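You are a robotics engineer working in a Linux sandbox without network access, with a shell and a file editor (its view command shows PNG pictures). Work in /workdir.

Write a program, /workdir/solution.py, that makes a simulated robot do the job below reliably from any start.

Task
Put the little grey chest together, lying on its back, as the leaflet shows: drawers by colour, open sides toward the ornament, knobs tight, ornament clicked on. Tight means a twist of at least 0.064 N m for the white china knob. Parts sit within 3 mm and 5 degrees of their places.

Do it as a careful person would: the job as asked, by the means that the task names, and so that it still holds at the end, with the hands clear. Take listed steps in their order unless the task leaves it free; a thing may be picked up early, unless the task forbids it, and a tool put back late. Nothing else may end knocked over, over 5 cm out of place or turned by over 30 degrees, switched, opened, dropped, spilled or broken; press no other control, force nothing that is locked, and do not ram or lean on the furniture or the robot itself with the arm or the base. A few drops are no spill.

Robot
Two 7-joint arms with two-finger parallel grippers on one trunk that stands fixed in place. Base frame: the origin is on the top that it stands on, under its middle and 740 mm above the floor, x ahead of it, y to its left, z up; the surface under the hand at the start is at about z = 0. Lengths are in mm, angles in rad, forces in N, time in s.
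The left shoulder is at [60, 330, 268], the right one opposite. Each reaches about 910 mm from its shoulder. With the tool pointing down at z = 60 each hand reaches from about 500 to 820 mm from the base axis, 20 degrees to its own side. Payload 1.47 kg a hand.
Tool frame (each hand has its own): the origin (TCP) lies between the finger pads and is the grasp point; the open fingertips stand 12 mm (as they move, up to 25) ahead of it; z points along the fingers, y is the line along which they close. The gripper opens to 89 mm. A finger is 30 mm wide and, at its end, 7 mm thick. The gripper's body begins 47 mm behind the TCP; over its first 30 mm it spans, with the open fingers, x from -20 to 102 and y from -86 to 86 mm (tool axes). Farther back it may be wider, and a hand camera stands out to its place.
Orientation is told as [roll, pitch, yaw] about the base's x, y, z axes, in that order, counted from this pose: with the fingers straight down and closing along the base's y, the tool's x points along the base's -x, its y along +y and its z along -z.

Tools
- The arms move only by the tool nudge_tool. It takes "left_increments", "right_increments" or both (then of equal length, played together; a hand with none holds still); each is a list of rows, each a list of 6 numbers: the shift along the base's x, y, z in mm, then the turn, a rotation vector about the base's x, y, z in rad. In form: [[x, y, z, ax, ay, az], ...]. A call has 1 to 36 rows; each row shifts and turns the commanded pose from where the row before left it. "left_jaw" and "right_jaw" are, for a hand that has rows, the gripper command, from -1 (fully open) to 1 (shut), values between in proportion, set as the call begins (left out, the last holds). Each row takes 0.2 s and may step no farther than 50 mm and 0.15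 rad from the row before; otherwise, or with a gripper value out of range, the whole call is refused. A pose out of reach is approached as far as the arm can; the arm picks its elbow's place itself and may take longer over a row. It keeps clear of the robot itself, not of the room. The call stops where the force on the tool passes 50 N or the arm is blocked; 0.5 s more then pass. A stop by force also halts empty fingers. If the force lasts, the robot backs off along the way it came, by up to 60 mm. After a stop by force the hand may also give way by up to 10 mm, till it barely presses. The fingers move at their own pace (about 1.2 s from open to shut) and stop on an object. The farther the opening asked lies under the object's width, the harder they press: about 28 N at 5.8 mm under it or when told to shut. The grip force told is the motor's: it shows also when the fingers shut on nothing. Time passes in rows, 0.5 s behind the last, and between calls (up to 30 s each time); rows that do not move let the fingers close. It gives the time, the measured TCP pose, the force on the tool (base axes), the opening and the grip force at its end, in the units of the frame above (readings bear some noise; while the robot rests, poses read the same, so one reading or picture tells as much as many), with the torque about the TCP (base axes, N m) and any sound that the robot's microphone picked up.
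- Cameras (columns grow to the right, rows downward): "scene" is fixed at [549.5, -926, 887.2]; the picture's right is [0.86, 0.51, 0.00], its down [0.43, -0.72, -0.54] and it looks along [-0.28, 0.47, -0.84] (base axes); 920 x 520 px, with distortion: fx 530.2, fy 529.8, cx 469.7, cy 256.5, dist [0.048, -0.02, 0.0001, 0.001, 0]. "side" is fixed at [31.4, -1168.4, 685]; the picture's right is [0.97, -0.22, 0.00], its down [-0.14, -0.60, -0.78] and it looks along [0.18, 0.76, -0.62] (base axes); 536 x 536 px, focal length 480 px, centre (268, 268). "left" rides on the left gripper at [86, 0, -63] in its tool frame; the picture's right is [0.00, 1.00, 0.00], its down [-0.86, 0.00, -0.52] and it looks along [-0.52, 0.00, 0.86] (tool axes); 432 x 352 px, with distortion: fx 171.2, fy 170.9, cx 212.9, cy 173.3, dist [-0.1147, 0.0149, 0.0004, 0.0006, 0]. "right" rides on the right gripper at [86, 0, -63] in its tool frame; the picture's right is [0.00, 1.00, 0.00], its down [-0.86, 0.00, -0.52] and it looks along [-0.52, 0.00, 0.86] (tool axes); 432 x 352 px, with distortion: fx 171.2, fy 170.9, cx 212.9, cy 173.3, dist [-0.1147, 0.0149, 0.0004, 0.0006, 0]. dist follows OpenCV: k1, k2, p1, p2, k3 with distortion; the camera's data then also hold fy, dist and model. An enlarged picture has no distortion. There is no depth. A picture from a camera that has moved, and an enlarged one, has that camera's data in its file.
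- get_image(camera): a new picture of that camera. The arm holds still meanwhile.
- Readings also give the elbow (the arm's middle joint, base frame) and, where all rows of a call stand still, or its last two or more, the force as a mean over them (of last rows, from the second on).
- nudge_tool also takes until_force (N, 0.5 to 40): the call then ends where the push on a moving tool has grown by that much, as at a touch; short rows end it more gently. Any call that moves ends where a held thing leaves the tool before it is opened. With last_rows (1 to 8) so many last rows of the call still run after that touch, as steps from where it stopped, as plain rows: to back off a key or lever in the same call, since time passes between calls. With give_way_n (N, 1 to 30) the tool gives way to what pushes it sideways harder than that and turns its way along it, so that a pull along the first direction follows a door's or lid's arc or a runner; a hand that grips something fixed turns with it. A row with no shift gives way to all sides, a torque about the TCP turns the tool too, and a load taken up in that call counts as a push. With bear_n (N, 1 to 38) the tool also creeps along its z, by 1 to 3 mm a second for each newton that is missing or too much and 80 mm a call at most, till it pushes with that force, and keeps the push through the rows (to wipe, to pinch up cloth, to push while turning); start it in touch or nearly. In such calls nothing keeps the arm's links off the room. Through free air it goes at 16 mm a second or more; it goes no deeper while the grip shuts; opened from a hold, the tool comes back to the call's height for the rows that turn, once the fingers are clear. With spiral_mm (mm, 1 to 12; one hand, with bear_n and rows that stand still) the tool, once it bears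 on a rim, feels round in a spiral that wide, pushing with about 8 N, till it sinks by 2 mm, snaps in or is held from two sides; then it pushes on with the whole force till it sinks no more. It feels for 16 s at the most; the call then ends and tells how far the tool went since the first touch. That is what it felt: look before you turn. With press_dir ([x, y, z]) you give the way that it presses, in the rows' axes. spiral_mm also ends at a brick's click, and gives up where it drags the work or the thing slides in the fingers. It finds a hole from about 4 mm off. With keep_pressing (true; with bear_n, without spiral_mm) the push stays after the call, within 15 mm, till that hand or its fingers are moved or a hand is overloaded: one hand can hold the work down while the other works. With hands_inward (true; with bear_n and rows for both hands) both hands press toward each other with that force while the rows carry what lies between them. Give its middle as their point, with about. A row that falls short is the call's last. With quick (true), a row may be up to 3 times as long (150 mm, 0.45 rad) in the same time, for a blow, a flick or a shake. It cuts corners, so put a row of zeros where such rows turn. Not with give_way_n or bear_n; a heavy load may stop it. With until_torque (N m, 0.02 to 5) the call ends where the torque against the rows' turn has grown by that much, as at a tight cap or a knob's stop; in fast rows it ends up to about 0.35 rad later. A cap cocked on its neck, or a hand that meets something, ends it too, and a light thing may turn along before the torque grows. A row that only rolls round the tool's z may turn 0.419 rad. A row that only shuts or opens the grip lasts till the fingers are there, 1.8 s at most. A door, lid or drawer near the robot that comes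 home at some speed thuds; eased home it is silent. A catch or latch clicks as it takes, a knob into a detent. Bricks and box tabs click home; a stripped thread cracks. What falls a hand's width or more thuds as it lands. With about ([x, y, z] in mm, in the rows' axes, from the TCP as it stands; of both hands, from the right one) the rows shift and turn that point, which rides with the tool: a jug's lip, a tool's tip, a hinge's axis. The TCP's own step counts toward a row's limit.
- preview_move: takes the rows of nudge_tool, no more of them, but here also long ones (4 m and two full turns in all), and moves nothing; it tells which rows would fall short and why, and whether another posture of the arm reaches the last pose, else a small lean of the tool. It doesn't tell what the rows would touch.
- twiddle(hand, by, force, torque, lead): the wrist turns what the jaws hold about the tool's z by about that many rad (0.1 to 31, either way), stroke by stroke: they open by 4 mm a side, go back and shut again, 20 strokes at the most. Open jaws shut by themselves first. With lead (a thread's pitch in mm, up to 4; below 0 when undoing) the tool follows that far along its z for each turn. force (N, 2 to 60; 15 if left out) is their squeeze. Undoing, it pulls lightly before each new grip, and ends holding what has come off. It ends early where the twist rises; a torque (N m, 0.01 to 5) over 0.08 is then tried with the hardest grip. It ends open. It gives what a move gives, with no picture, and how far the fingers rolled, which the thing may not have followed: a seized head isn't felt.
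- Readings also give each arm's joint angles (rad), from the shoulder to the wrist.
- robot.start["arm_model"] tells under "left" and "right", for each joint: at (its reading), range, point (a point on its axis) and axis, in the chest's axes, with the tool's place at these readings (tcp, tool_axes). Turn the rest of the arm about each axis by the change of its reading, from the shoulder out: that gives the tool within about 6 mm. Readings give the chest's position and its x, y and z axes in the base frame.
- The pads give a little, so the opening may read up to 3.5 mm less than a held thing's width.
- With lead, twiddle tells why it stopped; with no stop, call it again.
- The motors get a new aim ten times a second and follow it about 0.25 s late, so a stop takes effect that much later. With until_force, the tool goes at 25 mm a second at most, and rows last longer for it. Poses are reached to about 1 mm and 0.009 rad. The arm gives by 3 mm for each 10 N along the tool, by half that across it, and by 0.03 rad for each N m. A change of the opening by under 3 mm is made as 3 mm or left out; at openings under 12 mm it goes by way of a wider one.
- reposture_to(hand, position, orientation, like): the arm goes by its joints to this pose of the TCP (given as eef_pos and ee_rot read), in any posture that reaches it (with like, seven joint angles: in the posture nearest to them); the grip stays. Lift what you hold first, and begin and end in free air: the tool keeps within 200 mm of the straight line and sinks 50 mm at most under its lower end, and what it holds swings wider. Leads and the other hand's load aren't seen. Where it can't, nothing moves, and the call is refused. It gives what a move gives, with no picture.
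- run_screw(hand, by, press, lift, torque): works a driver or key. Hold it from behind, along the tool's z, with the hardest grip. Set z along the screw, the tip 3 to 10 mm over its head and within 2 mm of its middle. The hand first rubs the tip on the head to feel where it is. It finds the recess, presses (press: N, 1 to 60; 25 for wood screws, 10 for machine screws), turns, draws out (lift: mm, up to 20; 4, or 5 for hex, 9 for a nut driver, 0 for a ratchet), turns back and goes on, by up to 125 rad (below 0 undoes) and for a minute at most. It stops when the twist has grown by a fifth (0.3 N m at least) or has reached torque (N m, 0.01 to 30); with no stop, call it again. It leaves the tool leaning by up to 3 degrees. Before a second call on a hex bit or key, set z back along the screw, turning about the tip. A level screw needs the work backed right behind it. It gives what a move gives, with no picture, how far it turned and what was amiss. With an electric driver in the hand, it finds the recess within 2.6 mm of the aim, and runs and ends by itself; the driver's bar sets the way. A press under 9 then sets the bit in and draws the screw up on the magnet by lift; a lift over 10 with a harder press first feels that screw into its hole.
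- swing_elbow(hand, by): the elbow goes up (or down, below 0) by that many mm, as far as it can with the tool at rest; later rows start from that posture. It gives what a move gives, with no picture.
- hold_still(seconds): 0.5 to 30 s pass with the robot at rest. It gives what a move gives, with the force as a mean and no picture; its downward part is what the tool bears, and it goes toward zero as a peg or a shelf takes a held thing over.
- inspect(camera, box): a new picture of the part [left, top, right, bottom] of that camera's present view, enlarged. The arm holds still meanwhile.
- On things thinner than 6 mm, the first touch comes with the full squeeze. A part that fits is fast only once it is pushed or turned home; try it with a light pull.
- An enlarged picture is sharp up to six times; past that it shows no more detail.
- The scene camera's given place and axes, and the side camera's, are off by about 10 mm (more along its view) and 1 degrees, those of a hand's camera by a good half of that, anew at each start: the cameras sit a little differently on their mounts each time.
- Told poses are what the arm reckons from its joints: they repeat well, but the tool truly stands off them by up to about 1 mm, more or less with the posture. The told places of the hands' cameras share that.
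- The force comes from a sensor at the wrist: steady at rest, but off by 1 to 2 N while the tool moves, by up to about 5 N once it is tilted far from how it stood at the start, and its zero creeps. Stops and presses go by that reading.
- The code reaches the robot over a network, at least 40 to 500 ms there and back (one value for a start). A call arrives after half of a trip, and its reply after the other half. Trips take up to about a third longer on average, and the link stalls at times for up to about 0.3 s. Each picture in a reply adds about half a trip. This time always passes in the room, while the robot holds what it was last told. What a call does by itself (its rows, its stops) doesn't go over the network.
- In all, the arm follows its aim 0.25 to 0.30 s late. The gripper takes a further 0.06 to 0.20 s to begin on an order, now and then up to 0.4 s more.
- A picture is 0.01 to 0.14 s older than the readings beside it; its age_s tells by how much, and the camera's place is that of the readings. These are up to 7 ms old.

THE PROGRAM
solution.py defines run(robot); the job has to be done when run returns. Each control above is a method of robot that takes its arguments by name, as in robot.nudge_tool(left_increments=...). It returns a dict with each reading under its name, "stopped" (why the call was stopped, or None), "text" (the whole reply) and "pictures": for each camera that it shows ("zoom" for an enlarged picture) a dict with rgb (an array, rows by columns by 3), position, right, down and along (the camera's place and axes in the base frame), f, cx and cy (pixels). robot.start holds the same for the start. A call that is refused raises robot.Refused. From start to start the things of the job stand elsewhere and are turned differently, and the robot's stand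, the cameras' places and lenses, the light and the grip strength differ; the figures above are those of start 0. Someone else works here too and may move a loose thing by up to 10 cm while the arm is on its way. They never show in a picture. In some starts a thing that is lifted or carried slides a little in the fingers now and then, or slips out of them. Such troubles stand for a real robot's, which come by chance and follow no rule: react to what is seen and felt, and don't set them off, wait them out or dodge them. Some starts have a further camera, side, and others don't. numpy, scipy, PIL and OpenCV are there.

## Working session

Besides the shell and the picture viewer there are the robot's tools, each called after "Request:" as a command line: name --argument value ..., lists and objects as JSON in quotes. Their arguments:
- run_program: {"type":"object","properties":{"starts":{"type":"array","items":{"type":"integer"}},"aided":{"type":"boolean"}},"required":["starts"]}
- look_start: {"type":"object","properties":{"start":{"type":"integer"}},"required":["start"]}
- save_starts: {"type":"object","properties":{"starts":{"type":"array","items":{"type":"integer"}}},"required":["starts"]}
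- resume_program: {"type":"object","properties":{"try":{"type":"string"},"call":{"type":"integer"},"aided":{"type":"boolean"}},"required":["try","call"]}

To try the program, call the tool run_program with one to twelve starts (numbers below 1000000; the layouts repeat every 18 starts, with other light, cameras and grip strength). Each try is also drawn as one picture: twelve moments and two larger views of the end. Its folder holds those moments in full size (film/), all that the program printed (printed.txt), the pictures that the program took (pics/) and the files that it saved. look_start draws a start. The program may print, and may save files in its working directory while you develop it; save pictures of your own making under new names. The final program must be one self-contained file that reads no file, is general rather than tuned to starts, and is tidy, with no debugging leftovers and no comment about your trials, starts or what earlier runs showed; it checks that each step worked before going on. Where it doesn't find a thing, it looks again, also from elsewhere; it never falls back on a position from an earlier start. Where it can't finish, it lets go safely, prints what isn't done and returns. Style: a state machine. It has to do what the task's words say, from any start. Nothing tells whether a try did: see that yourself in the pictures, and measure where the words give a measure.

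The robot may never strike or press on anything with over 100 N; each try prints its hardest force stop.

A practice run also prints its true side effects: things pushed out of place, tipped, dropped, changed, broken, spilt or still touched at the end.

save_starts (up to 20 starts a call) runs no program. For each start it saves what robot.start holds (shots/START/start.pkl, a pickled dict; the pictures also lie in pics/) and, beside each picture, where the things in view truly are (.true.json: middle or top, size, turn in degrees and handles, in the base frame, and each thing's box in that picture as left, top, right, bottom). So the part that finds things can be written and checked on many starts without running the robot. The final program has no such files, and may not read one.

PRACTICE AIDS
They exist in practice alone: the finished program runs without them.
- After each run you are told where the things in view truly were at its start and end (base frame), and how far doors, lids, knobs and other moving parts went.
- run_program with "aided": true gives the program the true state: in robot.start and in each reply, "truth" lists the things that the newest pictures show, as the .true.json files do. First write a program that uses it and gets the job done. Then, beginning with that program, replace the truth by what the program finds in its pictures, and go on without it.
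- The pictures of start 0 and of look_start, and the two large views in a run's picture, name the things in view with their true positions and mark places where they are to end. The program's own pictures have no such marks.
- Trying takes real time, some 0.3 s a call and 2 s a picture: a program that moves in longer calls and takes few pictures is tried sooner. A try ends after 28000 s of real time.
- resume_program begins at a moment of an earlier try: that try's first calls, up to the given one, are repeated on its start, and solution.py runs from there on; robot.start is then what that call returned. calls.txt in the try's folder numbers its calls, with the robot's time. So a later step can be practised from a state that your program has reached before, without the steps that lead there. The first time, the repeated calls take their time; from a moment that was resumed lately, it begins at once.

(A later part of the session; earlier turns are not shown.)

```bash
cd /workdir; cat src/35_fit.py src/37_tumbled.py src/40_bench.py
```

```text
# ---------------------------------------------------------------- fitting a shape to its edges

STANDING = np.array([7, 7, 1.5, 0.004, 0.004, 0.14])    # how far off a standing thing's guessed pose may be
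MOUNT_SLACK = np.array([6, 6, 12, 0.015, 0.015, 0.015])
POSE_SLACK = np.array([0.3, 0.3, 0.3, 0.001, 0.001, 0.001])


def hidden(points, eye, shape):
    """Which points, given in a shape's frame, the shape hides from the eye."""
    if not len(shape.lines):
        steps = points[:, None] + np.arange(2.0, 30)[:, None] * unit(eye - points)[:, None]
        head = shape.rounds[0][::72]
        reach = np.interp(steps[..., 2], head[:, 2], head[:, 0] - 0.3, left=-1, right=-1)
        return (np.hypot(steps[..., 0], steps[..., 1]) < reach).any(axis=1)
    ray = np.where(abs(eye - points) < 1e-9, 1e-9, eye - points)
    covered = np.zeros(len(points), bool)
    for low, high in shape.boxes:
        one, other = (low + 0.2 - points) / ray, (high - 0.2 - points) / ray
        enters, leaves = np.minimum(one, other).max(axis=1), np.maximum(one, other).min(axis=1)
        covered |= (leaves > np.maximum(enters, 0)) & (enters < 1)
    return covered


def spread_along(path, pixels, least):
    """Points along a path, five pixels apart in the picture."""
    run = np.r_[0, np.cumsum(np.linalg.norm(np.diff(pixels, axis=0), axis=1))]
    count = int(np.clip(run[-1] / 5, least, 250)) if run[-1] > 4 else 0
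    marks = (np.arange(count) + 0.5) * run[-1] / max(count, 1)
    return np.stack([np.interp(marks, run, values) for values in path.T], axis=1)


def outline(view, camera, shape, pose, others):
    """Points on a shape's visible edges, in its frame, and the edges' directions there."""
    eye = put(inverse(pose), camera[:3, 3])
    points, tangents = [], []
    paths = np.linspace(shape.lines[:, 0], shape.lines[:, 1], 9, axis=1)
    for path, pixels in zip(paths, view.pixels(put(pose, paths), camera)):
        points.append(spread_along(path, pixels, 3))
        tangents.append(np.tile(unit(path[-1] - path[0]), (len(points[-1]), 1)))
    for body in shape.rounds:
        pixels = view.pixels(put(pose, body), camera).astype(np.float32)
        loop = cv2.convexHull(pixels, returnPoints=False).ravel()
        loop = np.r_[loop, loop[0]]
        points.append(spread_along(body[loop], pixels[loop], 10))
        tangents.append(unit(np.roll(points[-1], -1, axis=0) - np.roll(points[-1], 1, axis=0)))
    points, tangents = np.vstack(points), np.vstack(tangents)
    places = put(pose, points)
    seen = view.sees(places, 5) & ~hidden(points, eye, shape)
    for other, other_pose in others:
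        back = inverse(other_pose)
        seen &= ~hidden(put(back, places), put(back, camera[:3, 3]), other)
    return points[seen], tangents[seen]


class Edges:
    """A shape's edges as one view should show them, and how they move with each small change."""

    def __init__(self, view, camera, shape, pose, others, hinge):
        self.view = view
        points, tangents = outline(view, camera, shape, pose, others)
        places = put(pose, points)
        self.pixels = view.pixels(places, camera)
        slopes = np.stack([view.pixels(places + 0.01 * axis, camera) - self.pixels for axis in np.eye(3)], axis=2) * 100
        self.along = unit(np.einsum("nij,nj->ni", slopes, tangents @ pose[:3, :3].T))
        self.across = self.along[:, ::-1] * [-1, 1]
        pull = np.einsum("ni,nij->nj", self.across, slopes)
        self.scale = np.linalg.norm(pull, axis=1)
        self.by_pose, self.by_camera = self.slope(places, pull, hinge), -self.slope(places, pull, camera)

    def slope(self, places, pull, axes):
        """Pixels for each mm along and rad about these axes; a slope too faint to be trusted is left out."""
        local = pull @ axes[:3, :3]
        local[abs(local) < 0.12 * self.scale[:, None]] = 0
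        return np.hstack([local, np.cross(put(inverse(axes), places), local)])

    def strength(self, offsets):
        """The picture's contrast across each edge, at these offsets in pixels from it."""
        line = self.pixels[:, None] + self.across[:, None] * offsets[..., None]
        change = 0
        for aside in (-1.5, 0, 1.5):
            at = line + aside * self.along[:, None]
            for axis, gradient in enumerate(self.view.gradients):
                change = change + self.view.sample(at, gradient, cv2.INTER_CUBIC) * self.across[:, axis, None, None]
        return np.linalg.norm(change, axis=2) / (3 * self.view.grain)

    def nearest(self, reach):
        """The offset of the likeliest true edge within so many mm, and how clear that edge is."""
        span = np.maximum(reach * self.scale, 2.0)[:, None]
        steps = np.linspace(-1, 1, 25)
        contrast = self.strength(span * steps)
        peaks = (contrast[:, 1:-1] > contrast[:, :-2]) & (contrast[:, 1:-1] >= contrast[:, 2:])
        merit = np.sqrt(contrast[:, 1:-1]) * peaks * np.exp(-1.5 * steps[1:-1] ** 2)
        best, each = merit.argmax(axis=1) + 1, np.arange(len(contrast))
        before, at, after = (contrast[each, best + k] for k in (-1, 0, 1))
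        fraction = np.clip(0.5 * (before - after) / np.minimum(before - 2 * at + after, -1e-9), -1, 1)
        return span[:, 0] * (steps[best] + fraction / 12), np.clip(at / 2 - 0.5, 0, 1) * (merit.max(axis=1) > 0)


def twist(change):
    return frame(change[:3], turn(change[3:]))


def best_shift(all_edges, slack, levers):
    """Tries a grid of shifts and turns in the three loosest directions and returns the best one."""
    extent = slack * np.r_[1, 1, 1, levers]
    loose = [i for i in np.argsort(-extent)[:3] if extent[i] > 2]
    grid = np.zeros((15 ** len(loose), 6))
    grid[:, loose] = np.array(list(itertools.product(np.linspace(-1.4, 1.4, 15), repeat=len(loose)))) * slack[loose]
    reach, merit = 2.5 * extent.max(), np.zeros(len(grid))
    for edges in all_edges:
        contrast = edges.strength(edges.scale[:, None] * np.linspace(-reach, reach, 121))
        peaks = (contrast >= ndimage.maximum_filter1d(contrast, 3, axis=1)) * np.clip(contrast / 4 - 0.25, 0, 1)
        peaks = np.minimum(ndimage.gaussian_filter1d(peaks, 3.5, axis=1) * 8.8, 1)
        some = np.arange(len(peaks))[::len(peaks) // 400 + 1]
        moved = grid @ (edges.by_pose[some] / edges.scale[some, None]).T
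        merit += peaks[some, np.clip(np.rint(moved / reach * 60 + 60), 0, 120).astype(int)].sum(axis=1)
    return grid[np.argmax(merit * (1 - 0.01 * ((grid / slack) ** 2).sum(axis=1)))]


@dataclass
class Fit:
    pose: np.ndarray
    support: float = 0.0       # the share of the visible edges, upright and level alike, that the pictures bear out
    count: int = 0             # how many edge points were visible
    mount: np.ndarray = None

    @property
    def evidence(self):
        return (self.support - 0.45) * self.count


def fit(views, shape, guess, slack=STANDING, others=(), hinge=None, calibrate=False):
    """Moves a shape from a guess till its edges lie on those in the views.

    `slack` tells how far it may shift along and turn about the axes of `hinge`.
    With `calibrate`, the mount of the views' camera is fitted too.
    """
    hinge = frame(put(guess, shape.middle)) if hinge is None else hinge
    held = inverse(hinge) @ guess
    spread = np.concatenate([slack] + ([MOUNT_SLACK] + [POSE_SLACK] * len(views) if calibrate else []))
    state = np.zeros(len(spread))
    levers = np.linalg.norm(np.cross(put(held, shape.corners)[:, None] - put(held, shape.middle), np.eye(3)), axis=2).max(axis=0)

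    def edges_now():
        moved, found = hinge @ twist(state[:6]), []
        for i, view in enumerate(views):
            camera = view.pose @ twist(state[6:12] + state[12 + 6 * i:18 + 6 * i]) if calibrate else view.pose
            edges = Edges(view, camera, shape, moved @ held, others, moved)
            edges.index = i
            found += [edges] if len(edges.pixels) >= 6 else []
        return found

    state[:6] = best_shift(edges_now(), slack, levers) if not calibrate else 0
    result = Fit(guess)
    for reach in (12, 12, 4, 3, 2, 1.5, 1, 1) if calibrate else (2.5, 1.5, 1, 0.8):
        slopes, offsets, clear, noise, all_edges = [], [], [], [], edges_now()
        for edges in all_edges:
            slope = np.zeros((len(edges.pixels), len(state)))
            slope[:, :6] = edges.by_pose
            if calibrate:
                slope[:, 6:12] = slope[:, 12 + 6 * edges.index:18 + 6 * edges.index] = edges.by_camera
            slopes.append(slope)
            if reach > 10:
                offsets.append(edges.by_pose @ best_shift([edges], STANDING * [1.3, 1.3, 1, 1, 1, 0.4], levers))
                clear.append(np.ones(len(slope)))
            else:
                for found, value in zip((offsets, clear), edges.nearest(reach)):
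                    found.append(value)
            noise.append(np.hypot(0.35, 0.12 * edges.scale))
        if not slopes:
            return Fit(guess)
        slope, offset, clear, noise = np.vstack(slopes), *map(np.concatenate, (offsets, clear, noise))
        borne = np.minimum(2 * clear, 1) * (abs(offset) < 2.5 * noise)
        upright = np.concatenate([abs(edges.across[:, 0]) > 0.7 for edges in all_edges])
        support = np.average(borne, weights=np.where(upright, (~upright).sum(), upright.sum()) + 3)
        step = np.zeros(len(state))
        for _ in range(6):
            weight = 0.2 * clear / noise ** 2 / (1 + ((offset - slope @ step) / (noise * (1 + reach))) ** 2) ** 2
            normal = slope.T @ (slope * weight[:, None]) + np.diag(spread ** -2.0)
            step = np.linalg.solve(normal, slope.T @ (weight * offset) - state / spread ** 2)
        state += step
        result = Fit(hinge @ twist(state[:6]) @ held, support, len(borne))
    result.mount = views[0].mount @ twist(state[6:12]) if calibrate else None
    return result


# ---------------------------------------------------------------- a thing that may lie anyhow

SQUARE = np.vstack([np.linspace(a, b, 6, endpoint=False) for a, b in chain((1, 1), (-1, 1), (-1, -1), (1, -1), (1, 1))])
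FACES = np.array([np.roll(np.c_[np.ones(len(SQUARE)), SQUARE], axis, axis=1) for axis in range(3)])


class Silhouette:
    """Where a view shows a colour, leaving out what the robot or other things may hide."""

    def __init__(self, view, colour, place, others):
        gain = likeness(np.log(view.image + 3) - table_tone(view), colour) - 0.5
        gain *= np.kron(view.range > norm(place - view.pose[:3, 3]), np.ones((4, 4)))[:view.size[1], :view.size[0]]
        for shape, pose in others:
            points = put(pose, shape.balls()[:, :3])
            if norm(points.mean(axis=0) - place) < 260 and view.sees(points).any():
                hull, covered = cv2.convexHull(np.rint(view.pixels(points)).astype(np.int32)), np.zeros(gain.shape)
                covered = cv2.polylines(cv2.fillConvexPoly(covered, hull, 1), [hull], True, 1, 2) > 0
                alike = colour == "wood" and shape in (LONG_DIVIDER, SHORT_DIVIDER)
                gain[covered] = 0 if alike else np.maximum(gain[covered], -0.15)
        gain[[0, -1]] = 0
        self.view, self.sums = view, np.float32(np.cumsum(gain, axis=1) - gain / 2)

    def overlap(self, half, places, rotations):
        """For boxes in many poses, how many more pixels they cover with the colour than without it.

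        By Green's theorem the sum over a face is that of the rows' running sums along its rim.
        """
        eye = np.einsum("nji,nj->ni", rotations, self.view.pose[:3, 3] - places)
        side = np.sign(eye) * (abs(eye) > half)
        rims = (FACES * half * side[..., None, None]).reshape(len(places), -1, 3) @ rotations.transpose(0, 2, 1)
        pixels = self.view.pixels(rims + places[:, None]).reshape(-1, len(SQUARE), 2)
        onward = np.roll(pixels, 1, axis=1)
        sums = self.view.sample((pixels + onward) / 2, self.sums) * (onward - pixels)[..., 1]
        return (sums.sum(axis=1).reshape(-1, 3) * side).sum(axis=1)


def likely_poses(views, shape, colour, place, others):
    """The poses near a place in which a shape's box best covers the colour in these views, the best first."""
    silhouettes = [Silhouette(view, colour, place, others) for view in views]
    half, chance, count, trials = shape.half, np.random.default_rng(0), 60, 30
    places, rotations = place + chance.normal(0, 8, (count, 3)), Rotation.random(count, 0).as_matrix()
    for scale in np.geomspace(1, 0.03, 40):
        steps = chance.normal(0, scale, (count, trials, 6)) * (chance.random((count, trials, 6)) < 0.5)
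        steps[:, 0] = 0
        steps = steps.reshape(-1, 6)
        rotations = np.repeat(rotations, trials, axis=0)
        places = np.repeat(places, trials, axis=0) + np.einsum("nij,nj->ni", rotations, 16 * steps[:, :3])
        rotations = rotations @ Rotation.from_rotvec(25 * steps[:, 3:] / shape.levers).as_matrix()
        lying = abs(rotations[:, 2]) @ half
        places = np.c_[np.clip(places[:, :2], place[:2] - 45, place[:2] + 45), np.clip(places[:, 2], lying - 2, lying + 28)]
        scores = sum(silhouette.overlap(half, places, rotations) for silhouette in silhouettes)
        best = scores.reshape(count, trials).argmax(axis=1) + np.arange(count) * trials
        places, rotations, scores = places[best], rotations[best], scores[best]
    return [(scores[i], frame(places[i], rotations[i]) @ frame(-shape.middle)) for i in np.argsort(-scores)]


def inside(points, things, margin):
    """Whether any of the points lies in the box round one of the things."""
    return any((abs(put(inverse(pose), points) - shape.middle) < shape.half + margin).all(axis=-1).any()
               for shape, pose in things)


def fit_anyhow(wide, close, shape, colour, guess, others):
    """Fits a shape that lies near a guess in any pose: first to its colour in wide views, then to its edges."""
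    found, distinct = likely_poses(wide, shape, colour, put(guess, shape.middle), others), [guess]
    for score, pose in found:
        corners = put(pose, shape.corners)[:, None]
        if score > 0.85 * found[0][0] and all(
                np.linalg.norm(corners - put(other, shape.corners), axis=2).min(axis=1).max() > 5 for other in distinct):
            distinct.append(pose)

    def varied(pose, changes):
        return [pose @ frame(shape.middle) @ twist(change) @ frame(-shape.middle) for change in changes]

    def refit(views, poses, slack):
        fits = [fit(views, shape, pose, slack * step, others, pose @ frame(shape.middle)) for pose in poses]
        fits = sorted(fits, key=lambda one: (inside(put(one.pose, shape.middle), solid, 2), -one.evidence))
        note("   anyhow", len(distinct), [(round(one.support, 2), round(one.evidence), one.pose[2, :3].round(1).tolist()) for one in fits[:4]])  #DEV
        return fits

    solid, step = [thing for thing in others if thing[0] in (LONG_DIVIDER, SHORT_DIVIDER)], np.r_[1, 1, 1, 1 / shape.levers]
    flips, jolts = math.pi * np.eye(6)[[3, 4, 5]], np.random.default_rng(0).normal(0, 3, (8, 6)) * step
    fits = refit(wide, [flipped for pose in distinct[:7] for flipped in [pose] + varied(pose, flips)], 3)
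    fits = refit(wide, [one.pose for one in fits[:6]] + varied(fits[0].pose, jolts), 3)
    fits = refit(wide + close, [one.pose for one in fits[:3]] + varied(fits[0].pose, flips), 2.1)
    return refit(wide + close, [fits[0].pose], 1)[0]


# ---------------------------------------------------------------- what is known of the bench

NEARLY = STANDING * [1, 1, 0.3, 0.5, 0.5, 0.4]          # for a thing that has been seen before
FIRM = STANDING * [0.15, 0.15, 0.5, 0.4, 0.4, 0.06]     # for a thing whose pose is all but known


def region_round(pose, reach):
    return np.clip(pose[:2, 3] + [[-reach], [reach]], *TABLE)


def nearest_views(views, shape, pose, count=3):
    middle = put(pose, [shape.middle])
    showing = [view for view in views if view.sees(middle, 12)[0]]
    return sorted(showing, key=lambda view: norm(view.pose[:3, 3] - middle[0]))[:count]


class Bench:
    """Where the chest and its parts were last seen."""

    def __init__(self, bases):
        self.bases = bases
        self.chest = None
        self.parts = leaflet()
        self.rack = None
        self.floor_plan = self.bare = None

    def assembly(self, without=None):
        return joined([(CHEST, np.eye(4))] + [(part.kind.shape, part.seat) for part in self.parts
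                                              if part.seated and part is not without])

    def loose(self, without=None):
        return [(RACK, self.rack)] * (self.rack is not None) + [
            (part.kind.shape, part.pose) for part in self.parts
            if not part.seated and part.pose is not None and part is not without]

    def things(self, without=None):
        return ([] if self.chest is None else [(self.assembly(without), self.chest)]) + self.loose(without)

    def find_chest(self, views, region=TABLE):
        """Looks for the chest in these views and tells whether it is there."""
        shape = self.assembly()
        found = Plan(views, RIM, region, 4).match(CHEST, np.eye(4), "grey", np.arange(0, math.tau, 0.08), 3)
        fits = [fit(nearest_views(views, shape, pose, 1), shape, pose, STANDING * [1.5, 1.5, 3, 1, 1, 0.5])
                for score, pose in found if score > 0.75 * found[0][0]]
        best = max(fits, key=lambda one: one.support, default=None)
        note("   chest", np.array([s for s, _ in found]), np.array([f.support for f in fits]))  #DEV
        if best and best.support > 0.5:
            self.chest = slid(np.eye(4), best.pose)
        return bool(best and best.support > 0.5)

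    def taken(self, place, part):
        """Whether a place lies within the outline of the chest, of another part or of an arm's base."""
        for shape, pose in self.things(part):
            local = put(inverse(pose), place)[:2]
            if shape is not RACK and (abs(local - shape.middle[:2]) < shape.half[:2] + 8).all():
                return True
        return any(norm((place - base)[:2]) < 80 for base in self.bases)

    def best_fit(self, part, views, guess, slack=STANDING, sure=False):
        """Fits a part near a guess; unless `sure`, it tries each way round that looks alike from above."""
        upright, middle = guess[2, 2] > 0.99, frame(put(guess, part.kind.shape.middle))
        count = 1 if sure else (4 if part.kind is DRAWERS else 1) if upright else 2
        guesses = [middle @ flat(0, 0, 0, k * math.tau / count) @ inverse(middle) @ guess for k in range(count)]
        slack = slack if upright else np.maximum(slack, [0, 0, 1.5, 0.04, 0.04, 0])
        fits = [(fit(views, part.kind.shape, pose, slack, self.things(part)), pose) for pose in guesses]
        best, pose = max(fits, key=lambda one: one[0].evidence)
        best.pose = slid(pose, best.pose)
        return best

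    def candidates(self, part, views, region, rests, plans, if_taken):
        """The places where these views may show a loose part in one of these rests, as (score, fit), the best first.

        `plans` stores the views' plans by their height. Where some other thing lies, a score is multiplied by `if_taken`.
        """
        kind, shape, found = part.kind, part.kind.shape, []
        for rest in rests:
            top = round(put(rest, np.vstack(shape.pieces()[kind is DRAWERS:]))[:, 2].max() - 3 * (kind is KNOBS))
            plans[top] = plans.get(top) or Plan(views, top, region)
            yaws = [0] if kind is KNOBS and abs(rest[2, 2]) > 0.99 else np.arange(0, math.pi, 4 / shape.high[0])
            for score, pose in plans[top].match(shape, rest, part.colour, yaws, 14):
                place = put(pose, shape.middle)
                score *= ramp(-norm(place - self.chest[:3, 3]), -1500, -450) * (if_taken if self.taken(place, part) else 1)
                found += [(score, pose, place)] if score > 0.4 else []
        found.sort(key=lambda one: -one[0])
        while found:
            alike = [one for one in found if norm((one[2] - found[0][2])[:2]) < 28]
            found = [one for one in found if not any(one is other for other in alike)]
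            fits = [self.best_fit(part, nearest_views(views, shape, pose), pose) for _, pose, _ in alike]
            note("   find", part.name, [(round(a[0], 2), round(f.support, 2), f.count, f.pose[2, :3].round(1).tolist()) for a, f in zip(alike, fits)])  #DEV
            yield alike[0][0], max(fits, key=lambda one: one.evidence + 0.06 * one.count * (one.pose[2, 2] > 0.99))

    def find(self, part, views, region, rests, plans):
        """Looks in these views for a loose part that lies in one of these rests, and tells whether it is there."""
        for score, best in self.candidates(part, views, region, rests, plans, 0):
            if best.support > max(0.3, 1.05 - score) and not self.taken(put(best.pose, part.kind.shape.middle), part):
                part.pose = best.pose
                return True
        return False

    def make_out(self, part, wide, close, guess):
        """Finds just how a part lies near a guess, from wide and enlarged views, and tells whether it is there."""
        kind, shape, others = part.kind, part.kind.shape, self.things(part)
        place = put(guess, shape.middle)
        if kind is KNOBS:
            guesses = [flat(*place[:2], 0, yaw) @ rest for rest in kind.all_rests()
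                       for yaw in ALL_ROUND[:1 if abs(rest[2, 2]) > 0.99 else 6]]
            fits = [self.best_fit(part, wide + close, pose, STANDING * [0.6, 0.6, 1, 1, 1, 1.5]) for pose in guesses]
            note("   knob", [(round(one.support, 2), round(one.evidence), one.pose[2, :3].round(1).tolist()) for one in sorted(fits, key=lambda one: -one.evidence)[:4]])  #DEV
            best = max(fits, key=lambda one: one.evidence)
        else:
            best = fit_anyhow(wide, close, shape, part.colour, guess, others)
            place, rest = put(best.pose, shape.middle), shape.lying(kind.nearest_rest(best.pose)[0])
            resting = slid(flat(*place[:2], 0, yaw_of(best.pose @ inverse(rest))) @ rest, best.pose)
            best.pose = resting if apart(resting, best.pose, 60) < 3 else best.pose
        twins = [thing for thing in others if thing[0] is shape]
        if best.support < 0.52 or inside(put(best.pose, shape.middle), twins, -2):
            return False
        part.pose = best.pose
        return True

    def follow_neighbours(self, part, views):
        """Fits anew what lies near a part, which may have pushed it as it fell."""
        for other in self.parts:
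            if other is not part and not other.seated and other.pose is not None and apart(other.pose, part.pose, 0) < 160:
                seen = self.best_fit(other, views, other.pose, STANDING * [1.5, 1.5, 0.3, 1, 1, 1], sure=True)
                note("   neighbour", other.name, round(seen.support, 2), difference(seen.pose, other.pose).round(2))  #DEV
                other.pose = seen.pose if seen.support > 0.6 else other.pose

    def find_all(self, views):
        """Finds the parts as they are supplied, the rack under the dividers, and where the bench is bare."""
        plans = {}
        for part in self.parts:
            self.find(part, views, TABLE, part.kind.all_rests()[:1], plans)
        racked = [part.pose for part in self.parts if part.kind.stands and part.pose is not None]
        if len(racked) == 3:
            self.rack = flat(*np.mean(racked, axis=0)[:2, 3], 0, yaw_of(racked[0]))
        self.floor_plan = Plan(views, 0, TABLE, 5)
        bare = self.floor_plan.mean(lambda tones: likeness(tones, "table")) > 0.45
        self.bare = (ndimage.distance_transform_edt(bare) - ndimage.distance_transform_edt(~bare)) * self.floor_plan.cell
        self.floor_plan.layers = None  #DEV

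    def openness(self, points):
        """How far round each point the bench was bare at first; below zero where something lay."""
        cells = (points[:, :2] - self.floor_plan.origin) / self.floor_plan.cell
        return ndimage.map_coordinates(self.bare, cells.T[::-1], order=1, mode="nearest")

    def bare_under(self, balls):
        """Whether the bench was bare under those of these balls that hang low."""
        low = balls[balls[:, 2] - balls[:, 3] < 65]
        return (self.openness(low) > 0.4 * low[:, 3]).all()

    def free_spots(self):
        """The places that were bare for a good way round, those in easy reach first."""
        spots = self.floor_plan.places[::6, ::6][self.bare[::6, ::6] > 35]
        spots = spots[(abs(spots[:, 0] - 290) < 190) & (abs(spots[:, 1]) < 700)]
        return sorted(spots, key=lambda spot: norm(spot - [300, 0, 0]))
```

```bash
cd /workdir; cat src/50_plan.py src/55_crew.py
```

```text
# ---------------------------------------------------------------- choosing an arm and a grip

LEANS = (0, 0.3, -0.3, 0.55, -0.55, 0.8, -0.8, -1.05)
STEEPEST = 1.15     # the tool's greatest lean from straight down at the bench
MEETINGS = [((x, 0, 330), pitch) for x in (300, 380, 220) for pitch in (0, 0.6, -0.6)]    # for passing a part on
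DRAG = 40.0         # how far a part is drawn over the bench at a time


def grips(pose, holds, leans=(0,)):
    """The ways to take a part that lies in this pose, as (hold, the tool's pose in the part's frame)."""
    for hold, side, lean in itertools.product(holds, (1, -1), leans):
        across = side * pose[:3, :3] @ hold.across
        if abs(across[2]) < 0.8:
            along = unit(across[2] * across - Z)
            pinch = frame(put(pose, hold.centre), np.c_[np.cross(across, along), across, along] @ turn(Y * -lean))
            yield hold, inverse(pose) @ pinch @ frame(Z * (6 - fingertips_ahead(hold.width)))


def short_of_bench(pose, hold):
    """By how much the tool has to stay above a pose for its shut fingers to be 1 mm clear of the bench."""
    return max(0.0, 1 - lowest(carried(pose, hand_balls(hold.width))))


def at_entry(part, seat, twin=0.0):
    """A part's pose as it first meets a seat."""
    return seat @ flat(0, 0, part.kind.entry - part.seat[2, 3], twin)


@dataclass
class Errand:
    """How a part is to be taken, and where it then goes: into its seat, aside on the bench or to the other hand."""
    hold: Hold
    grip: np.ndarray
    pick: Reach
    rest: np.ndarray            # how the part can be laid on the bench in this grip
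    place: Reach = None
    twin: float = 0.0           # its turn in the seat
    aside: np.ndarray = None    # its pose on the bench
    onward: "Errand" = None     # what the other hand does with it

    @property
    def merit(self):
        """Room at both ends counts for it; turning the joints, above all rolling the forearm over, against."""
        return self.pick.merit + self.place.merit - abs(self.pick.joints - self.place.joints) @ [1, 1, 1, 1, 8, 1, 1]


class Planner:
    """Finds errands that the arms have room for."""

    def __init__(self, arms, bench):
        self.arms, self.bench = arms, bench
        self.parked = {arm: arm.solve(pointing_down(arm.base + 500 * heading(2.3 * arm.side) + 330 * Z,
                                                    2.3 * arm.side), 0.0) for arm in arms}
        self.failed = []    # reaches that the arm could not follow

    def other(self, arm):
        return self.arms[arm is self.arms[0]]

    def room(self, arm, things):
        return Room(arm, self.other(arm), self.parked[self.other(arm)], things, self.bench.chest)

    def reach(self, room, goal, opening, beyond=(), like=0.0, rolls=Arm.ROLLS):
        """Like Room.reach, but with the forearm's roll near `like`, and not in a way that has failed before."""
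        nearby = [old for old in self.failed if old.arm is room.arm and apart(old.goal, goal, 0) < 25
                  and norm(old.goal[:3, 2] - goal[:3, 2]) < 0.2]
        rolls = [roll for roll in rolls[:5 if goal[2, 2] < -0.99 else None]
                 if sum(1 + (apart(old.goal, goal, 100) < 40) for old in nearby if abs(old.joints[4] - roll) < 1) < 2]
        reach = room.reach(goal, opening, beyond, sorted(rolls, key=lambda roll: abs(roll - like) > 2))
        if reach:
            reach.merit -= 15 * len(nearby)
        return reach

    def to_seat(self, part, errand, known=None):
        """The errand with the best way on into the part's seat, or None; `known` stores the ways by their turn."""
        room, like = self.room(errand.pick.arm, self.bench.loose(part)), errand.pick.joints[4]
        errands, known = [], {} if known is None else known
        rolls = Arm.ROLLS[:3 if part.kind is KNOBS else None]       # rolled over, the wrist has no room to screw
        for twin in part.kind.twins:
            goal = at_entry(part, self.bench.chest @ part.seat, twin) @ errand.grip
            key = round(math.degrees(yaw_of(goal))) % 360, round(like)
            if key not in known:
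                beyond = [shifted(goal, Z * max(part.seat[2, 3] - part.kind.entry, -55))]
                beyond += [beyond[0] @ flat(0, 0, 0, roll) for roll in (0.6, 1.2, 1.8, 2.5) if part.kind is KNOBS]
                known[key] = self.reach(room, goal, errand.hold.opening, beyond, like, rolls)
            errands += [replace(errand, place=known[key], twin=twin, aside=None)] if known[key] else []
        return max(errands, default=None, key=lambda one: one.merit)

    def straight(self, part, pose):
        """The best errand that takes a part from this pose right into its seat, or None."""
        errands = []
        for arm in self.arms:
            room, known = self.room(arm, self.bench.things(part)), {}
            for hold, grip in grips(np.eye(4), part.kind.holds):
                pick = lean_of(pose @ grip) < STEEPEST and self.reach(room, pose @ grip, hold.opening)
                errands.append(pick and self.to_seat(part, Errand(hold, grip, pick, np.eye(4)), known))
        return max(filter(None, errands), default=None, key=lambda one: one.merit)

    def takes(self, part, pose, left):
        """Ways to take a part from a pose and lay it in a rest with so many turns left, the best first."""
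        kind, found = part.kind, []
        rests = [kind.shape.lying(up) for up, turns in kind.rests if turns == left]
        for arm in self.arms:
            room, itself = self.room(arm, self.bench.things(part)), self.room(arm, [(kind.shape, pose)])
            for (hold, deepest), rest in itertools.product(grips(pose, kind.holds + kind.spare_holds, LEANS), rests):
                leans = np.array([lean_of(pose @ deepest), lean_of(rest @ deepest)])
                if abs(rest[2, :3] @ hold.across) > 0.15 or leans.max() > STEEPEST:
                    continue
                for back in (0, 2, 3.5, 5.5):
                    grip = deepest @ frame(-Z * back)
                    hand, fall = carried(pose @ grip, hand_balls(hold.opening)), short_of_bench(rest @ grip, hold)
                    pick = (short_of_bench(pose @ grip, hold) < 1 and fall < 6 and itself.gap(hand) > 1
                            and self.reach(room, pose @ grip, hold.opening))
                    if pick:
                        clutter = np.mean(np.clip(hand[:, 3] - self.bench.openness(hand), 0, 40) * (hand[:, 2] < 120))
                        cost = 8 * leans @ leans + back + 2 * fall + 8 * (hold in kind.spare_holds) + clutter
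                        found.append((cost - pick.merit, Errand(hold, grip, pick, rest)))
                        break
        return [errand for _, errand in sorted(found, key=lambda one: one[0])]

    def to_bench(self, part, errand):
        """The errand with a way on to a free spot, from which the part can be taken further, or None."""
        bench, room = self.bench, self.room(errand.pick.arm, self.bench.things(part))
        spots = [spot for spot in bench.free_spots() if min(norm(spot - base) for base in room.bases) > 230
                 and room.gap(np.array([[*spot[:2], 30, 0]])) > 55
                 and all(norm((old.goal[:3, 3] - spot)[:2]) > 80 for old in self.failed)]
        for spot in spots[:6] + spots[6:60:5]:
            errands = []
            for pose in (flat(*spot, yaw) @ errand.rest for yaw in np.arange(8) * math.tau / 8):
                balls = carried(pose, part.kind.shape.balls())
                if room.gap(balls) > 17 and bench.openness(balls).min() > 5:
                    goal = shifted(pose @ errand.grip, Z * short_of_bench(pose @ errand.grip, errand.hold))
                    place = self.reach(room, goal, errand.hold.opening, like=errand.pick.joints[4])
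                    if place and bench.bare_under(place.swept):
                        errands.append(replace(errand, place=place, aside=pose, onward=None))
            for best in sorted(errands, key=lambda one: -one.merit)[:3]:
                if self.leads_on(part, best.aside):
                    return best
        return None

    def leads_on(self, part, pose):
        """Whether a part that lies in this pose can be brought nearer to its seat."""
        turns = part.kind.nearest_rest(pose)[1]
        if not turns:
            return bool(self.straight(part, pose))
        return (any(errand.pick.merit > 5 for errand in self.takes(part, pose, turns - 1))
                or bool(self.detour(part, pose, turns, self.to_other_hand)))

    def to_other_hand(self, part, errand):
        """The errand with a way on to where the other hand can take the part over the right way round, or None."""
        giver, things, errands = errand.pick.arm, self.bench.things(part), []
        giving = carried(errand.grip, hand_balls(errand.hold.opening))
        for hold, grip in grips(np.eye(4), part.kind.holds):
            if ball_gap(giving, carried(grip, hand_balls(hold.opening))) < 12:
                continue
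            across = unit((errand.grip - grip)[:3, 2])
            down = unit((errand.grip + grip)[:3, 2] + 0.01 * grip[:3, 0])
            level = Rotation.align_vectors([-giver.side * Y, -Z], [across, down])[0].as_matrix()
            for spot, pitch in MEETINGS:
                pose = frame(spot, turn(Y * pitch) @ level) @ frame(-part.kind.shape.middle)
                place = self.reach(self.room(giver, things), pose @ errand.grip, errand.hold.opening,
                                   like=errand.pick.joints[4])
                waiting = place and giver.solve(place.goal, place.joints[4], place.joints)
                if waiting is not None:
                    pick = self.reach(Room(self.other(giver), giver, waiting, things, self.bench.chest),
                                      pose @ grip, hold.opening)
                    errands += [replace(errand, place=place, onward=Errand(hold, grip, pick, np.eye(4)))] if pick else []
        for best in sorted(errands, key=lambda one: -one.merit - one.onward.pick.merit)[:2]:
            onward = self.to_seat(part, best.onward) or self.to_bench(part, best.onward)
            if onward:
                return replace(best, onward=onward)
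        return None

    def detour(self, part, pose, left, way):
        """The best errand that takes a part from a pose and on by this way, with so many turns left, or None."""
        return next(filter(None, (way(part, errand) for errand in self.takes(part, pose, left)[:8])), None)

    def errand(self, part):
        """How to take a part to its seat or, failing that, as near to upright in the open as it can be brought."""
        errand, turns = self.straight(part, part.pose), max(part.kind.nearest_rest(part.pose)[1], 1)
        ways = [(0, self.to_bench), (turns, self.to_other_hand), (1, self.to_bench), (2, self.to_bench)]
        for left, way in ways[:None if not errand else 1 if errand.pick.merit < 5 else 0]:
            detour = self.detour(part, part.pose, left, way)
            if detour and (not errand or detour.pick.merit > errand.pick.merit + 15):
                return detour
        if not errand:
            self.failed.clear()
            raise Cramped(f"no hand has room to take the {part.name}")
        return errand

    def drags(self, part):
        """Ways to draw a part clear of its neighbours, the best first, as (the reach to just over its top, the shift)."""
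        shape, pose, ways = part.kind.shape, part.pose, []
        axis = np.argmax(abs(pose[2, :3]) / shape.half)
        normal = pose[:3, axis] * np.sign(pose[2, axis])
        spot = put(pose, shape.middle) + normal * shape.half[axis]
        level = bearing(np.cross(normal, Z) if normal[2] < 0.97 else pose[:3, axis - 1])
        rooms = [self.room(arm, self.bench.things(part)) for arm in self.arms]
        for shift in (DRAG * heading(level + k * math.tau / 8) for k in range(8)):
            corners = put(pose, shape.corners) + shift
            gaps = [rooms[0].gap(np.r_[corner, 0][None]) for corner in corners]
            merit = (np.minimum(gaps, 40).mean() + np.clip(self.bench.openness(corners), -40, 40).mean() / 2
                     - 2 * abs(normal @ shift))
            goals = [pointing_down(spot + 16 * Z, level + side, lean) @ frame(-Z * fingertips_ahead(0))
                     for side, lean in itertools.product(np.arange(4) * math.tau / 4, (0, 0.5, -0.5))]
            reaches = (self.reach(room, goal, 0, [shifted(goal, shift - 16 * Z)]) for goal in goals for room in rooms)
            best = max(filter(None, reaches), default=None, key=lambda reach: reach.merit - 20 * lean_of(reach.goal))
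            ways += [(merit, best, shift)] if best else []
        return [way[1:] for way in sorted(ways, key=lambda way: -way[0])]


# ---------------------------------------------------------------- looking and crossing

# From where a hand looks over its half of the bench: x, distance from the middle, side of its camera.
STATIONS = [(240, 580, math.pi), (380, 700, 0), (380, 380, 0), (380, 90, 0), (250, 130, math.pi)]


class Crew:
    """Both arms, with what they know of the bench: they take pictures and get about above it."""

    def __init__(self, robot):
        self.robot = robot
        self.arms = [Arm(robot, name) for name in ("left", "right")]
        self.bench = Bench([arm.base for arm in self.arms])
        self.planner = Planner(self.arms, self.bench)

    def robot_balls(self):
        return np.vstack([arm.body() for arm in self.arms])

    def look(self, arm, masked=()):
        """A picture of a hand's camera, in which the robot and these further balls are left out."""
        picture = self.robot.get_image(camera=arm.name)["pictures"][arm.name]
        arm.view = View(picture, arm.mount, np.vstack([self.robot_balls(), *masked]))
        return arm.view

    def look_closely(self, arm, points):
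        """Enlarged pictures of the part of the last one that shows these points; two if it is tall."""
        size, views = arm.view.size, []
        pixels = np.clip(arm.view.pixels(points), 0, size)
        low, high = pixels.min(axis=0), pixels.max(axis=0)
        width, height = (high - low) / size
        count = 2 if height > max(0.5, 1.5 * width) else 1
        half = size / 2 * np.clip(max(width, height / count), 0.18, 0.8)
        for k in range(count):
            middle = np.clip(low + (high - low) * [0.5, (k + 0.5) / count], half, size - half)
            box = np.rint(np.r_[middle - half, middle + half]).astype(int).tolist()
            picture = self.robot.inspect(camera=arm.name, box=box)["pictures"]["zoom"]
            views.append(View(picture, arm.mount, self.robot_balls()))
        return views

    def look_from(self, arm, pose):
        """A picture with the tool in this pose, or None if the arm has no room for that."""
        joints = next((joints for joints in (arm.solve(pose, roll) for roll in Arm.ROLLS[:3])
                       if joints is not None), None)
        room = self.planner.room(arm, self.bench.things(arm.load))
        if joints is None or (room.gaps(joints, hand_balls(89)) < 15).any():
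            return None
        self.park(self.planner.other(arm))
        try:
            self.cross(arm, joints, pose)
        except Blocked:
            return None
        return self.look(arm, carried(arm.pose, arm.load_balls()))

    def look_round(self, arm, place, sides):
        """Pictures of a place from close above, with the camera on these sides of it as seen from the arm's base."""
        toward = bearing(place - arm.base)
        easier = heading(toward) * np.sign(330 - norm((place - arm.base)[:2]))
        for side in toward + np.array(sides):
            poses = (shifted(pointing_down(place, side, lean) @ frame(-Z * 135),
                             25 * heading(side) + back * easier + 20 * Z * (back > 0))
                     for lean, back in itertools.product((0, 0.3), (0, 70, 140, 210)))
            yield from itertools.islice(filter(None, (self.look_from(arm, pose) for pose in poses)), 1)

    def stations(self, arm):
        return [pointing_down((x, y * arm.side, 330), side) for x, y, side in STATIONS]

    def sweep(self, last):
        """Ever more pictures of the bench, beginning near a pose, each time with the region that they cover."""
        stations = sorted(((arm, pose) for arm in self.arms for pose in self.stations(arm)),
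                          key=lambda station: norm(station[1][:3, 3] - last[:3, 3]))
        views = []
        for some, region in ((stations[:2], region_round(last, 260)), (stations[2:4], region_round(last, 400)),
                             (sorted(stations[4:], key=lambda station: station[1][1, 3]), TABLE)):
            views += filter(None, [self.look_from(*station) for station in some])
            yield views, region

    def rise(self, arm):
        """Takes a hand back up from the bench."""
        reach = arm.way_in
        if reach:
            sunk = reach.way_out @ (reach.near - arm.pose)[:3, 3]
            if sunk > 5:
                arm.move(shifted(arm.aim, sunk * reach.way_out), 14)
            if norm(reach.high[:3, 3] - arm.pose[:3, 3]) > 20:
                arm.move(frame(reach.high[:3, 3], arm.aim[:3, :3]))
        arm.way_in = None

    def cross(self, arm, joints, goal=None):
        """Brings an arm to a posture high above the bench."""
        self.rise(arm)
        other = self.planner.other(arm)
        room = Room(arm, other, other.joints, self.bench.things(arm.load), self.bench.chest)
        balls = np.vstack([hand_balls(arm.width), arm.load_balls()])
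        for passed in range(3):
            for way in itertools.islice(room.ways(joints, balls), passed, passed + 1):
                with suppress(self.robot.Refused):
                    for posture in way:
                        arm.reposture(posture, goal if posture is joints else None)
                    return
        raise Blocked(f"the {arm.name} arm finds no way across")

    def park(self, arm):
        if abs(arm.joints - self.planner.parked[arm]).max() > 0.3:
            self.cross(arm, self.planner.parked[arm])

    @contextmanager
    def following(self, reach):
        """Notes a reach as failed if the arm is blocked meanwhile."""
        try:
            yield
        except Blocked:
            self.planner.failed.append(reach)
            raise

    def come_near(self, reach):
        """Brings a hand down to where it stands off from a pose."""
        arm, other = reach.arm, self.planner.other(reach.arm)
        if not other.load:
            self.park(other)
        with self.following(reach):
            self.cross(arm, reach.joints, reach.high)
            rows = [difference(b, a).tolist() for a, b in ((arm.aim, reach.near), (reach.near, reach.goal))]
            if self.robot.preview_move(**{f"{arm.name}_increments": rows}).get(f"{arm.name} hand would fall short"):
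                raise Blocked(f"the {arm.name} arm cannot go down from this posture")
            arm.way_in = reach
            left = reach.high[:3, 3] - reach.near[:3, 3]
            if norm(left) > 70:
                arm.go(shifted(reach.near, 40 * unit(left)))
            if norm(left) > 15:
                arm.go(reach.near, 10, until_force=15)
```

```bash
cd /workdir; sed -n 1,270p src/60_job.py
```

```text
# ---------------------------------------------------------------- the job

# By how much the aim is shifted, in the seat's axes, at each try to enter it.
TRIES = [(0, 0), (0, 0), (0, 0.8), (0, -0.8), (0.9, 0), (-0.9, 0), (0.7, 0.7), (-0.7, -0.7), (0.7, -0.7), (-0.7, 0.7)]
# How a part may have shifted in the fingers: the slack, its swing about the pads, and by what support that has to win.
SHIFTS = [((2.1, 2.1, 0.3, 0.001, 0.002, 0.004), 0, 0), ((2.1, 2.1, 6, 0.001, 0.004, 0.004), 0, 0.05),
          *(((6, 0.5, 6, 0.001, 0.04, 0.004), swing, 0.15 + abs(swing)) for swing in (0, -0.1, 0.1))]
TIGHT = 0.12        # N m, well over the 0.064 that is asked
THREAD = 1.0        # the pitch of the knobs' studs
SAG = 0.3           # mm by which an arm gives for each newton along the tool
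PATIENCE = 20       # setbacks or detours with one part before the job is given up


class State(Enum):
    SURVEY = auto()
    NEXT = auto()
    PICK = auto()
    CARRY = auto()
    AIM = auto()
    INSERT = auto()
    TIGHTEN = auto()
    CLICK = auto()
    CHECK = auto()
    SET_ASIDE = auto()
    HAND_OVER = auto()
    RECOVER = auto()
    FIND_PART = auto()
    DRAG = auto()
    FIND_CHEST = auto()
    REROUTE = auto()
    REVISIT = auto()
    PULL_OUT = auto()
    FINISH = auto()
    STOP = auto()


class Job(Crew):
    """The state machine: each state is the method of its name and returns the next state."""

    def __init__(self, robot):
        super().__init__(robot)
        self.part = self.errand = self.arm = None
        self.seat = None        # the part's seat as last sighted from the working hand
        self.tries = 0          # to enter that seat
        self.snapped = False    # whether the part has been heard to snap in
        self.setbacks = []      # with this part, each with the state in which it came
        self.examined = None    # the part's pose as it was last made out from all round
        self.asides = self.drags = 0    # how often it has been set aside and dragged

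    def run(self, state=State.SURVEY):
        while state is not State.STOP:
            snapshot(self, state)  #DEV
            try:
                state = getattr(self, state.name.lower())()
            except (Setback, self.robot.Refused) as trouble:
                print(f"{state.name}: {trouble}")
                note(f"!!! {state.name}: {trouble}")  #DEV
                self.setbacks.append((state, type(trouble)))
                state = State.RECOVER
        missing = [part.name for part in self.bench.parts if not part.done]
        print("Not done: " + ", ".join(missing) if missing else "The chest is put together.")

    # ---- getting to know the bench

    def survey(self):
        """Looks over the bench, fits the cameras to the chest and finds the parts."""
        for arm in self.arms:
            x, y, _ = arm.pose[:3, 3]
            arm.move(frame((min(x, 400), y, 340), arm.pose[:3, :3]), 40)
        for arm in sorted(self.arms, key=lambda arm: arm.side * arm.pose[1, 3]):
            self.park(arm)
        views = {arm: list(filter(None, [self.look_from(arm, pose) for pose in self.stations(arm)]))
                 for arm in self.arms}
        everything = sum(views.values(), [])
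        if not self.bench.find_chest(everything):
            raise Setback("the chest is not in sight")
        nearer, farther = sorted(self.arms, key=lambda arm: norm(arm.base - self.bench.chest[:3, 3]))
        self.calibrate(nearer, views[nearer], STANDING * [1, 1, 0.3, 0.3, 0.3, 1])
        self.calibrate(farther, views[farther], np.array([0.6, 0.6, 0.5, 0.002, 0.002, 0.003]))
        self.bench.find_all(everything)
        return State.NEXT

    def calibrate(self, arm, survey_views, slack):
        """Finds how a camera truly sits on its hand, from pictures of the chest taken all round it."""
        views = list(self.look_round(arm, put(self.bench.chest, Z * RIM), (0, 1.5, 3.0, -1.5)))
        views += [view for view in survey_views if view.sees(put(self.bench.chest, CHEST.corners)).sum() >= 6]
        result = fit(views, CHEST, self.bench.chest, slack, calibrate=True)
        note("   mount", arm.name, len(views), round(result.support, 2), result.mount[:3, 3].round(2), (1e3 * turn_of(result.mount[:3, :3])).round(1), result.pose[:3, 3].round(2))  #DEV
        if result.support < 0.6:
            raise Setback(f"the {arm.name} camera's pictures of the chest do not agree")
        arm.mount = result.mount
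        self.bench.chest = slid(self.bench.chest, result.pose)
        for view in survey_views:
            view.mount = arm.mount

    def next(self):
        """Turns to the leaflet's next part."""
        self.part = next((part for part in self.bench.parts if not part.done), None)
        self.tries = self.asides = self.drags = 0
        self.snapped, self.setbacks = False, []
        return State.PICK if self.part else State.FINISH

    # ---- taking a part

    def pick(self):
        """Looks at the part from close by, closes the fingers on it and lifts it."""
        part = self.part
        if part.pose is None:
            return State.FIND_PART
        errand = self.errand = self.planner.errand(part)
        arm = self.arm = errand.pick.arm
        note("   errand", arm.name, errand.pick.joints.round(2), round(errand.pick.merit), round(errand.place.merit), errand.aside is not None, part.pose[:3, 3].round())  #DEV
        self.rise(arm)
        arm.set_opening(errand.hold.opening)
        self.come_near(errand.pick)
        planned = part.pose
        self.sight_part()
        if apart(part.pose, planned, 60) > 18:
            raise Setback(f"the {part.name} lies otherwise than it did")
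        with self.following(errand.pick):
            arm.go(part.pose @ errand.grip @ frame(-Z * 32), 12, until_force=15)
            self.grasp(errand, part.pose @ errand.grip)
        self.rise(arm)
        return self.delivery()

    def delivery(self):
        """The state that follows once the part is in the fingers."""
        if self.errand.onward:
            return State.HAND_OVER
        return State.CARRY if self.errand.aside is None else State.SET_ASIDE

    def sight_part(self):
        """Measures how the part lies, from where the hand stands off from it."""
        arm, part, shape, last = self.arm, self.part, self.part.kind.shape, self.part.pose
        views, examined = [self.look(arm)], last is self.examined
        seen = self.bench.best_fit(part, views, last, STANDING * [1, 1, 0.3, 1, 1, 1], sure=examined or last[2, 2] < 0.99)
        note("   seen", round(seen.support, 2), seen.count, difference(seen.pose, last).round(3))  #DEV
        if seen.support > 0.7:
            part.pose = seen.pose
        elif not examined and not self.bench.find(part, views, region_round(last, 190),
                                                  [shifted(last, put(last, shape.middle) * [-1, -1, 0])], {}):
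            raise Lost(f"the {part.name} is not where it was")
        views += self.look_closely(arm, put(part.pose, shape.surround(14)))
        seen = Fit(part.pose)
        for slack in (NEARLY, NEARLY, FIRM):
            seen = fit(views, shape, seen.pose, slack, self.bench.things(part))
        note("   close", round(seen.support, 2), seen.count, difference(seen.pose, part.pose).round(3))  #DEV
        if seen.support < (0.5 if examined else 0.7):
            raise Lost(f"what lies there does not look like the {part.name}")
        part.pose = part.kind.nearest_twin(slid(part.pose, seen.pose), last)
        self.examined = part.pose if examined else None

    def grasp(self, errand, goal):
        """Goes the last bit to a pose and closes the fingers on the part."""
        arm, part, hold = errand.pick.arm, self.part, errand.hold
        arm.go(goal, 4, until_force=6)
        arm.set_opening(0)
        note("   grip", arm.width, (inverse(goal) @ arm.pose)[:3, 3].round(2), arm.reading("force"))  #DEV
        if abs(arm.width - hold.width) > 3:
            width = arm.width
            arm.set_opening(hold.opening if width > 2 else 0)
            raise Lost(f"the fingers closed to {width:.0f} mm, not on the {part.name}")
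        held = inverse(errand.grip)
        held = shifted(held, (put(inverse(arm.pose) @ part.pose, hold.centre) - put(held, hold.centre)) * [1, 0, 1])
        arm.load, arm.gripped, arm.taken, arm.held = part, arm.width, held, held

    def set_aside(self):
        """Puts the part down on a free spot, to be taken again."""
        arm, errand = self.arm, self.errand
        self.come_near(errand.place)
        goal = errand.aside @ inverse(arm.held)
        with self.following(errand.place):
            if arm.move(shifted(goal, 10 * Z), 6, until_force=6):
                arm.move(shifted(goal, -5 * Z), 0.7, until_force=3)
            if apart(goal, arm.pose, 0) > 16:
                raise Blocked(f"the {self.part.name} meets something before it is down")
        note("   aside", (inverse(goal) @ arm.pose)[:3, 3].round(2), arm.reading("force"), errand.aside[:3, 3].round())  #DEV
        self.part.pose, arm.load = errand.aside, None
        arm.set_opening(errand.hold.opening)
        self.asides += 1
        return State.PICK if self.asides < PATIENCE else State.FINISH

    def hand_over(self):
        """Holds the part out between the arms, where the other hand takes it the right way round."""
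        giver, part, errand = self.arm, self.part, self.errand
        taker, onward = errand.onward.pick.arm, errand.onward
        self.come_near(errand.place)
        with self.following(errand.place):
            giver.go(errand.place.goal)
            part.pose = giver.pose @ giver.held
            taker.set_opening(onward.hold.opening)
            self.come_near(onward.pick)
            giver.set_opening(0)
            taker.go(part.pose @ onward.grip @ frame(-Z * 32), 12, until_force=10)
            self.grasp(onward, part.pose @ onward.grip)
        giver.load, self.arm, self.errand = None, taker, onward
        giver.set_opening(errand.hold.opening)
        self.rise(giver)
        return self.delivery()

    # ---- putting it in

    def carry(self):
        """Brings the part over the chest and makes sure that the chest is still there."""
        self.come_near(self.errand.place)
        self.sight_chest([self.look(self.arm)], NEARLY)
        self.seat = self.bench.chest @ self.part.seat
        return State.AIM

    def sight_chest(self, views, slack):
        """Fits the chest with what is in it to these views, and returns its pose as they show it."""
        arm, bench = self.arm, self.bench
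        held = [(self.part.kind.shape, arm.pose @ arm.held)] if arm.load else []
        chest = fit(views, bench.assembly(), bench.chest, slack, held + bench.loose(self.part))
        note("   chest", round(chest.support, 2), chest.count, difference(chest.pose, bench.chest).round(3))  #DEV
        doubted_before = any(trouble is ChestLost for _, trouble in self.setbacks)
        if chest.support < (0.45 if doubted_before else 0.62):
            raise ChestLost("the chest is not where it was")
        bench.chest = slid(bench.chest, chest.pose)
        return chest.pose

    def entry_pose(self):
        """The tool's pose at which the held part meets its seat."""
        return at_entry(self.part, self.seat, self.errand.twin) @ inverse(self.arm.held)

    def aim(self):
        """Holds the part over its seat and measures both in the same pictures."""
        arm, kind = self.arm, self.part.kind
        for _ in range(3):
            known = self.measure_grip([self.look(arm)])
            if lean_of(self.entry_pose()) > 0.3:
                raise Setback(f"the {self.part.name} has swung round in the fingers")
            arm.go(shifted(self.entry_pose(), Z * (kind.hover + 6 * (not known))), 12, until_force=10)
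            views = [self.look(arm)]
            mouth = put(self.seat, kind.shape.corners) * [1, 1, 0] + Z * kind.entry
            views += self.look_closely(arm, np.vstack([put(arm.pose @ arm.held, kind.shape.surround(14)), mouth]))
            known = self.measure_grip(views)
            self.measure_seat(views)
            if known and apart(shifted(self.entry_pose(), Z * kind.hover), arm.pose, 70) < 4:
                return State.INSERT
        raise Setback(f"the {self.part.name} cannot be made out in the fingers")

    def measure_grip(self, views):
        """Finds how the part sits in the fingers, and tells whether it could be made out there."""
        arm, shape, fits = self.arm, self.part.kind.shape, []
        pads = arm.pose @ frame(Z * (fingertips_ahead(arm.width) - 6))
        for slack, swing, lead in SHIFTS[:None if len(shape.lines) else 2]:
            guess = pads @ frame(rotation=turn(Y * swing)) @ inverse(pads) @ arm.pose
            found = fit(views, shape, guess @ (arm.taken if lead < 0.1 else arm.held), np.array(slack), hinge=pads)
            doubt = lead * (0.2 if self.tries % 3 == 2 else 2 if fits and apart(found.pose, fits[0][1].pose, 60) < 3 else 1)
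            fits.append((found.support - doubt, found))
        best = max(fits, key=lambda one: one[0])[1]
        note("   held", [f[1] is best for f in fits].index(True), np.array([f[1].support for f in fits]).round(2), best.count, difference(inverse(arm.pose) @ fits[0][1].pose, arm.taken).round(3), difference(inverse(arm.pose) @ (fits[1][1] if best is fits[0][1] else best).pose, arm.taken).round(3))  #DEV
        if best.support > 0.35:
            arm.held = inverse(arm.pose) @ best.pose
        return best.support > 0.35

    def measure_seat(self, views):
        """Finds the part's seat: for a knob, the stud of its drawer."""
        arm, chest = self.arm, self.sight_chest(views, FIRM)
        seat = chest @ self.part.seat
        if self.part.kind is KNOBS:
            drawer = fit(views, DRAWER, seat @ frame(Z * (FLOOR - FRONT)), np.array([0.8, 0.8, 0.2, 0.001, 0.001, 0.015]),
                         [(KNOB, arm.pose @ arm.held), (self.bench.assembly(), chest)])
            note("   drawer", round(drawer.support, 2), drawer.count, difference(drawer.pose @ frame(Z * 70), seat).round(3))  #DEV
            seat[:3, 3] = put(drawer.pose, Z * (FRONT - FLOOR))
        self.seat = flat(*seat[:3, 3], yaw_of(seat))
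```

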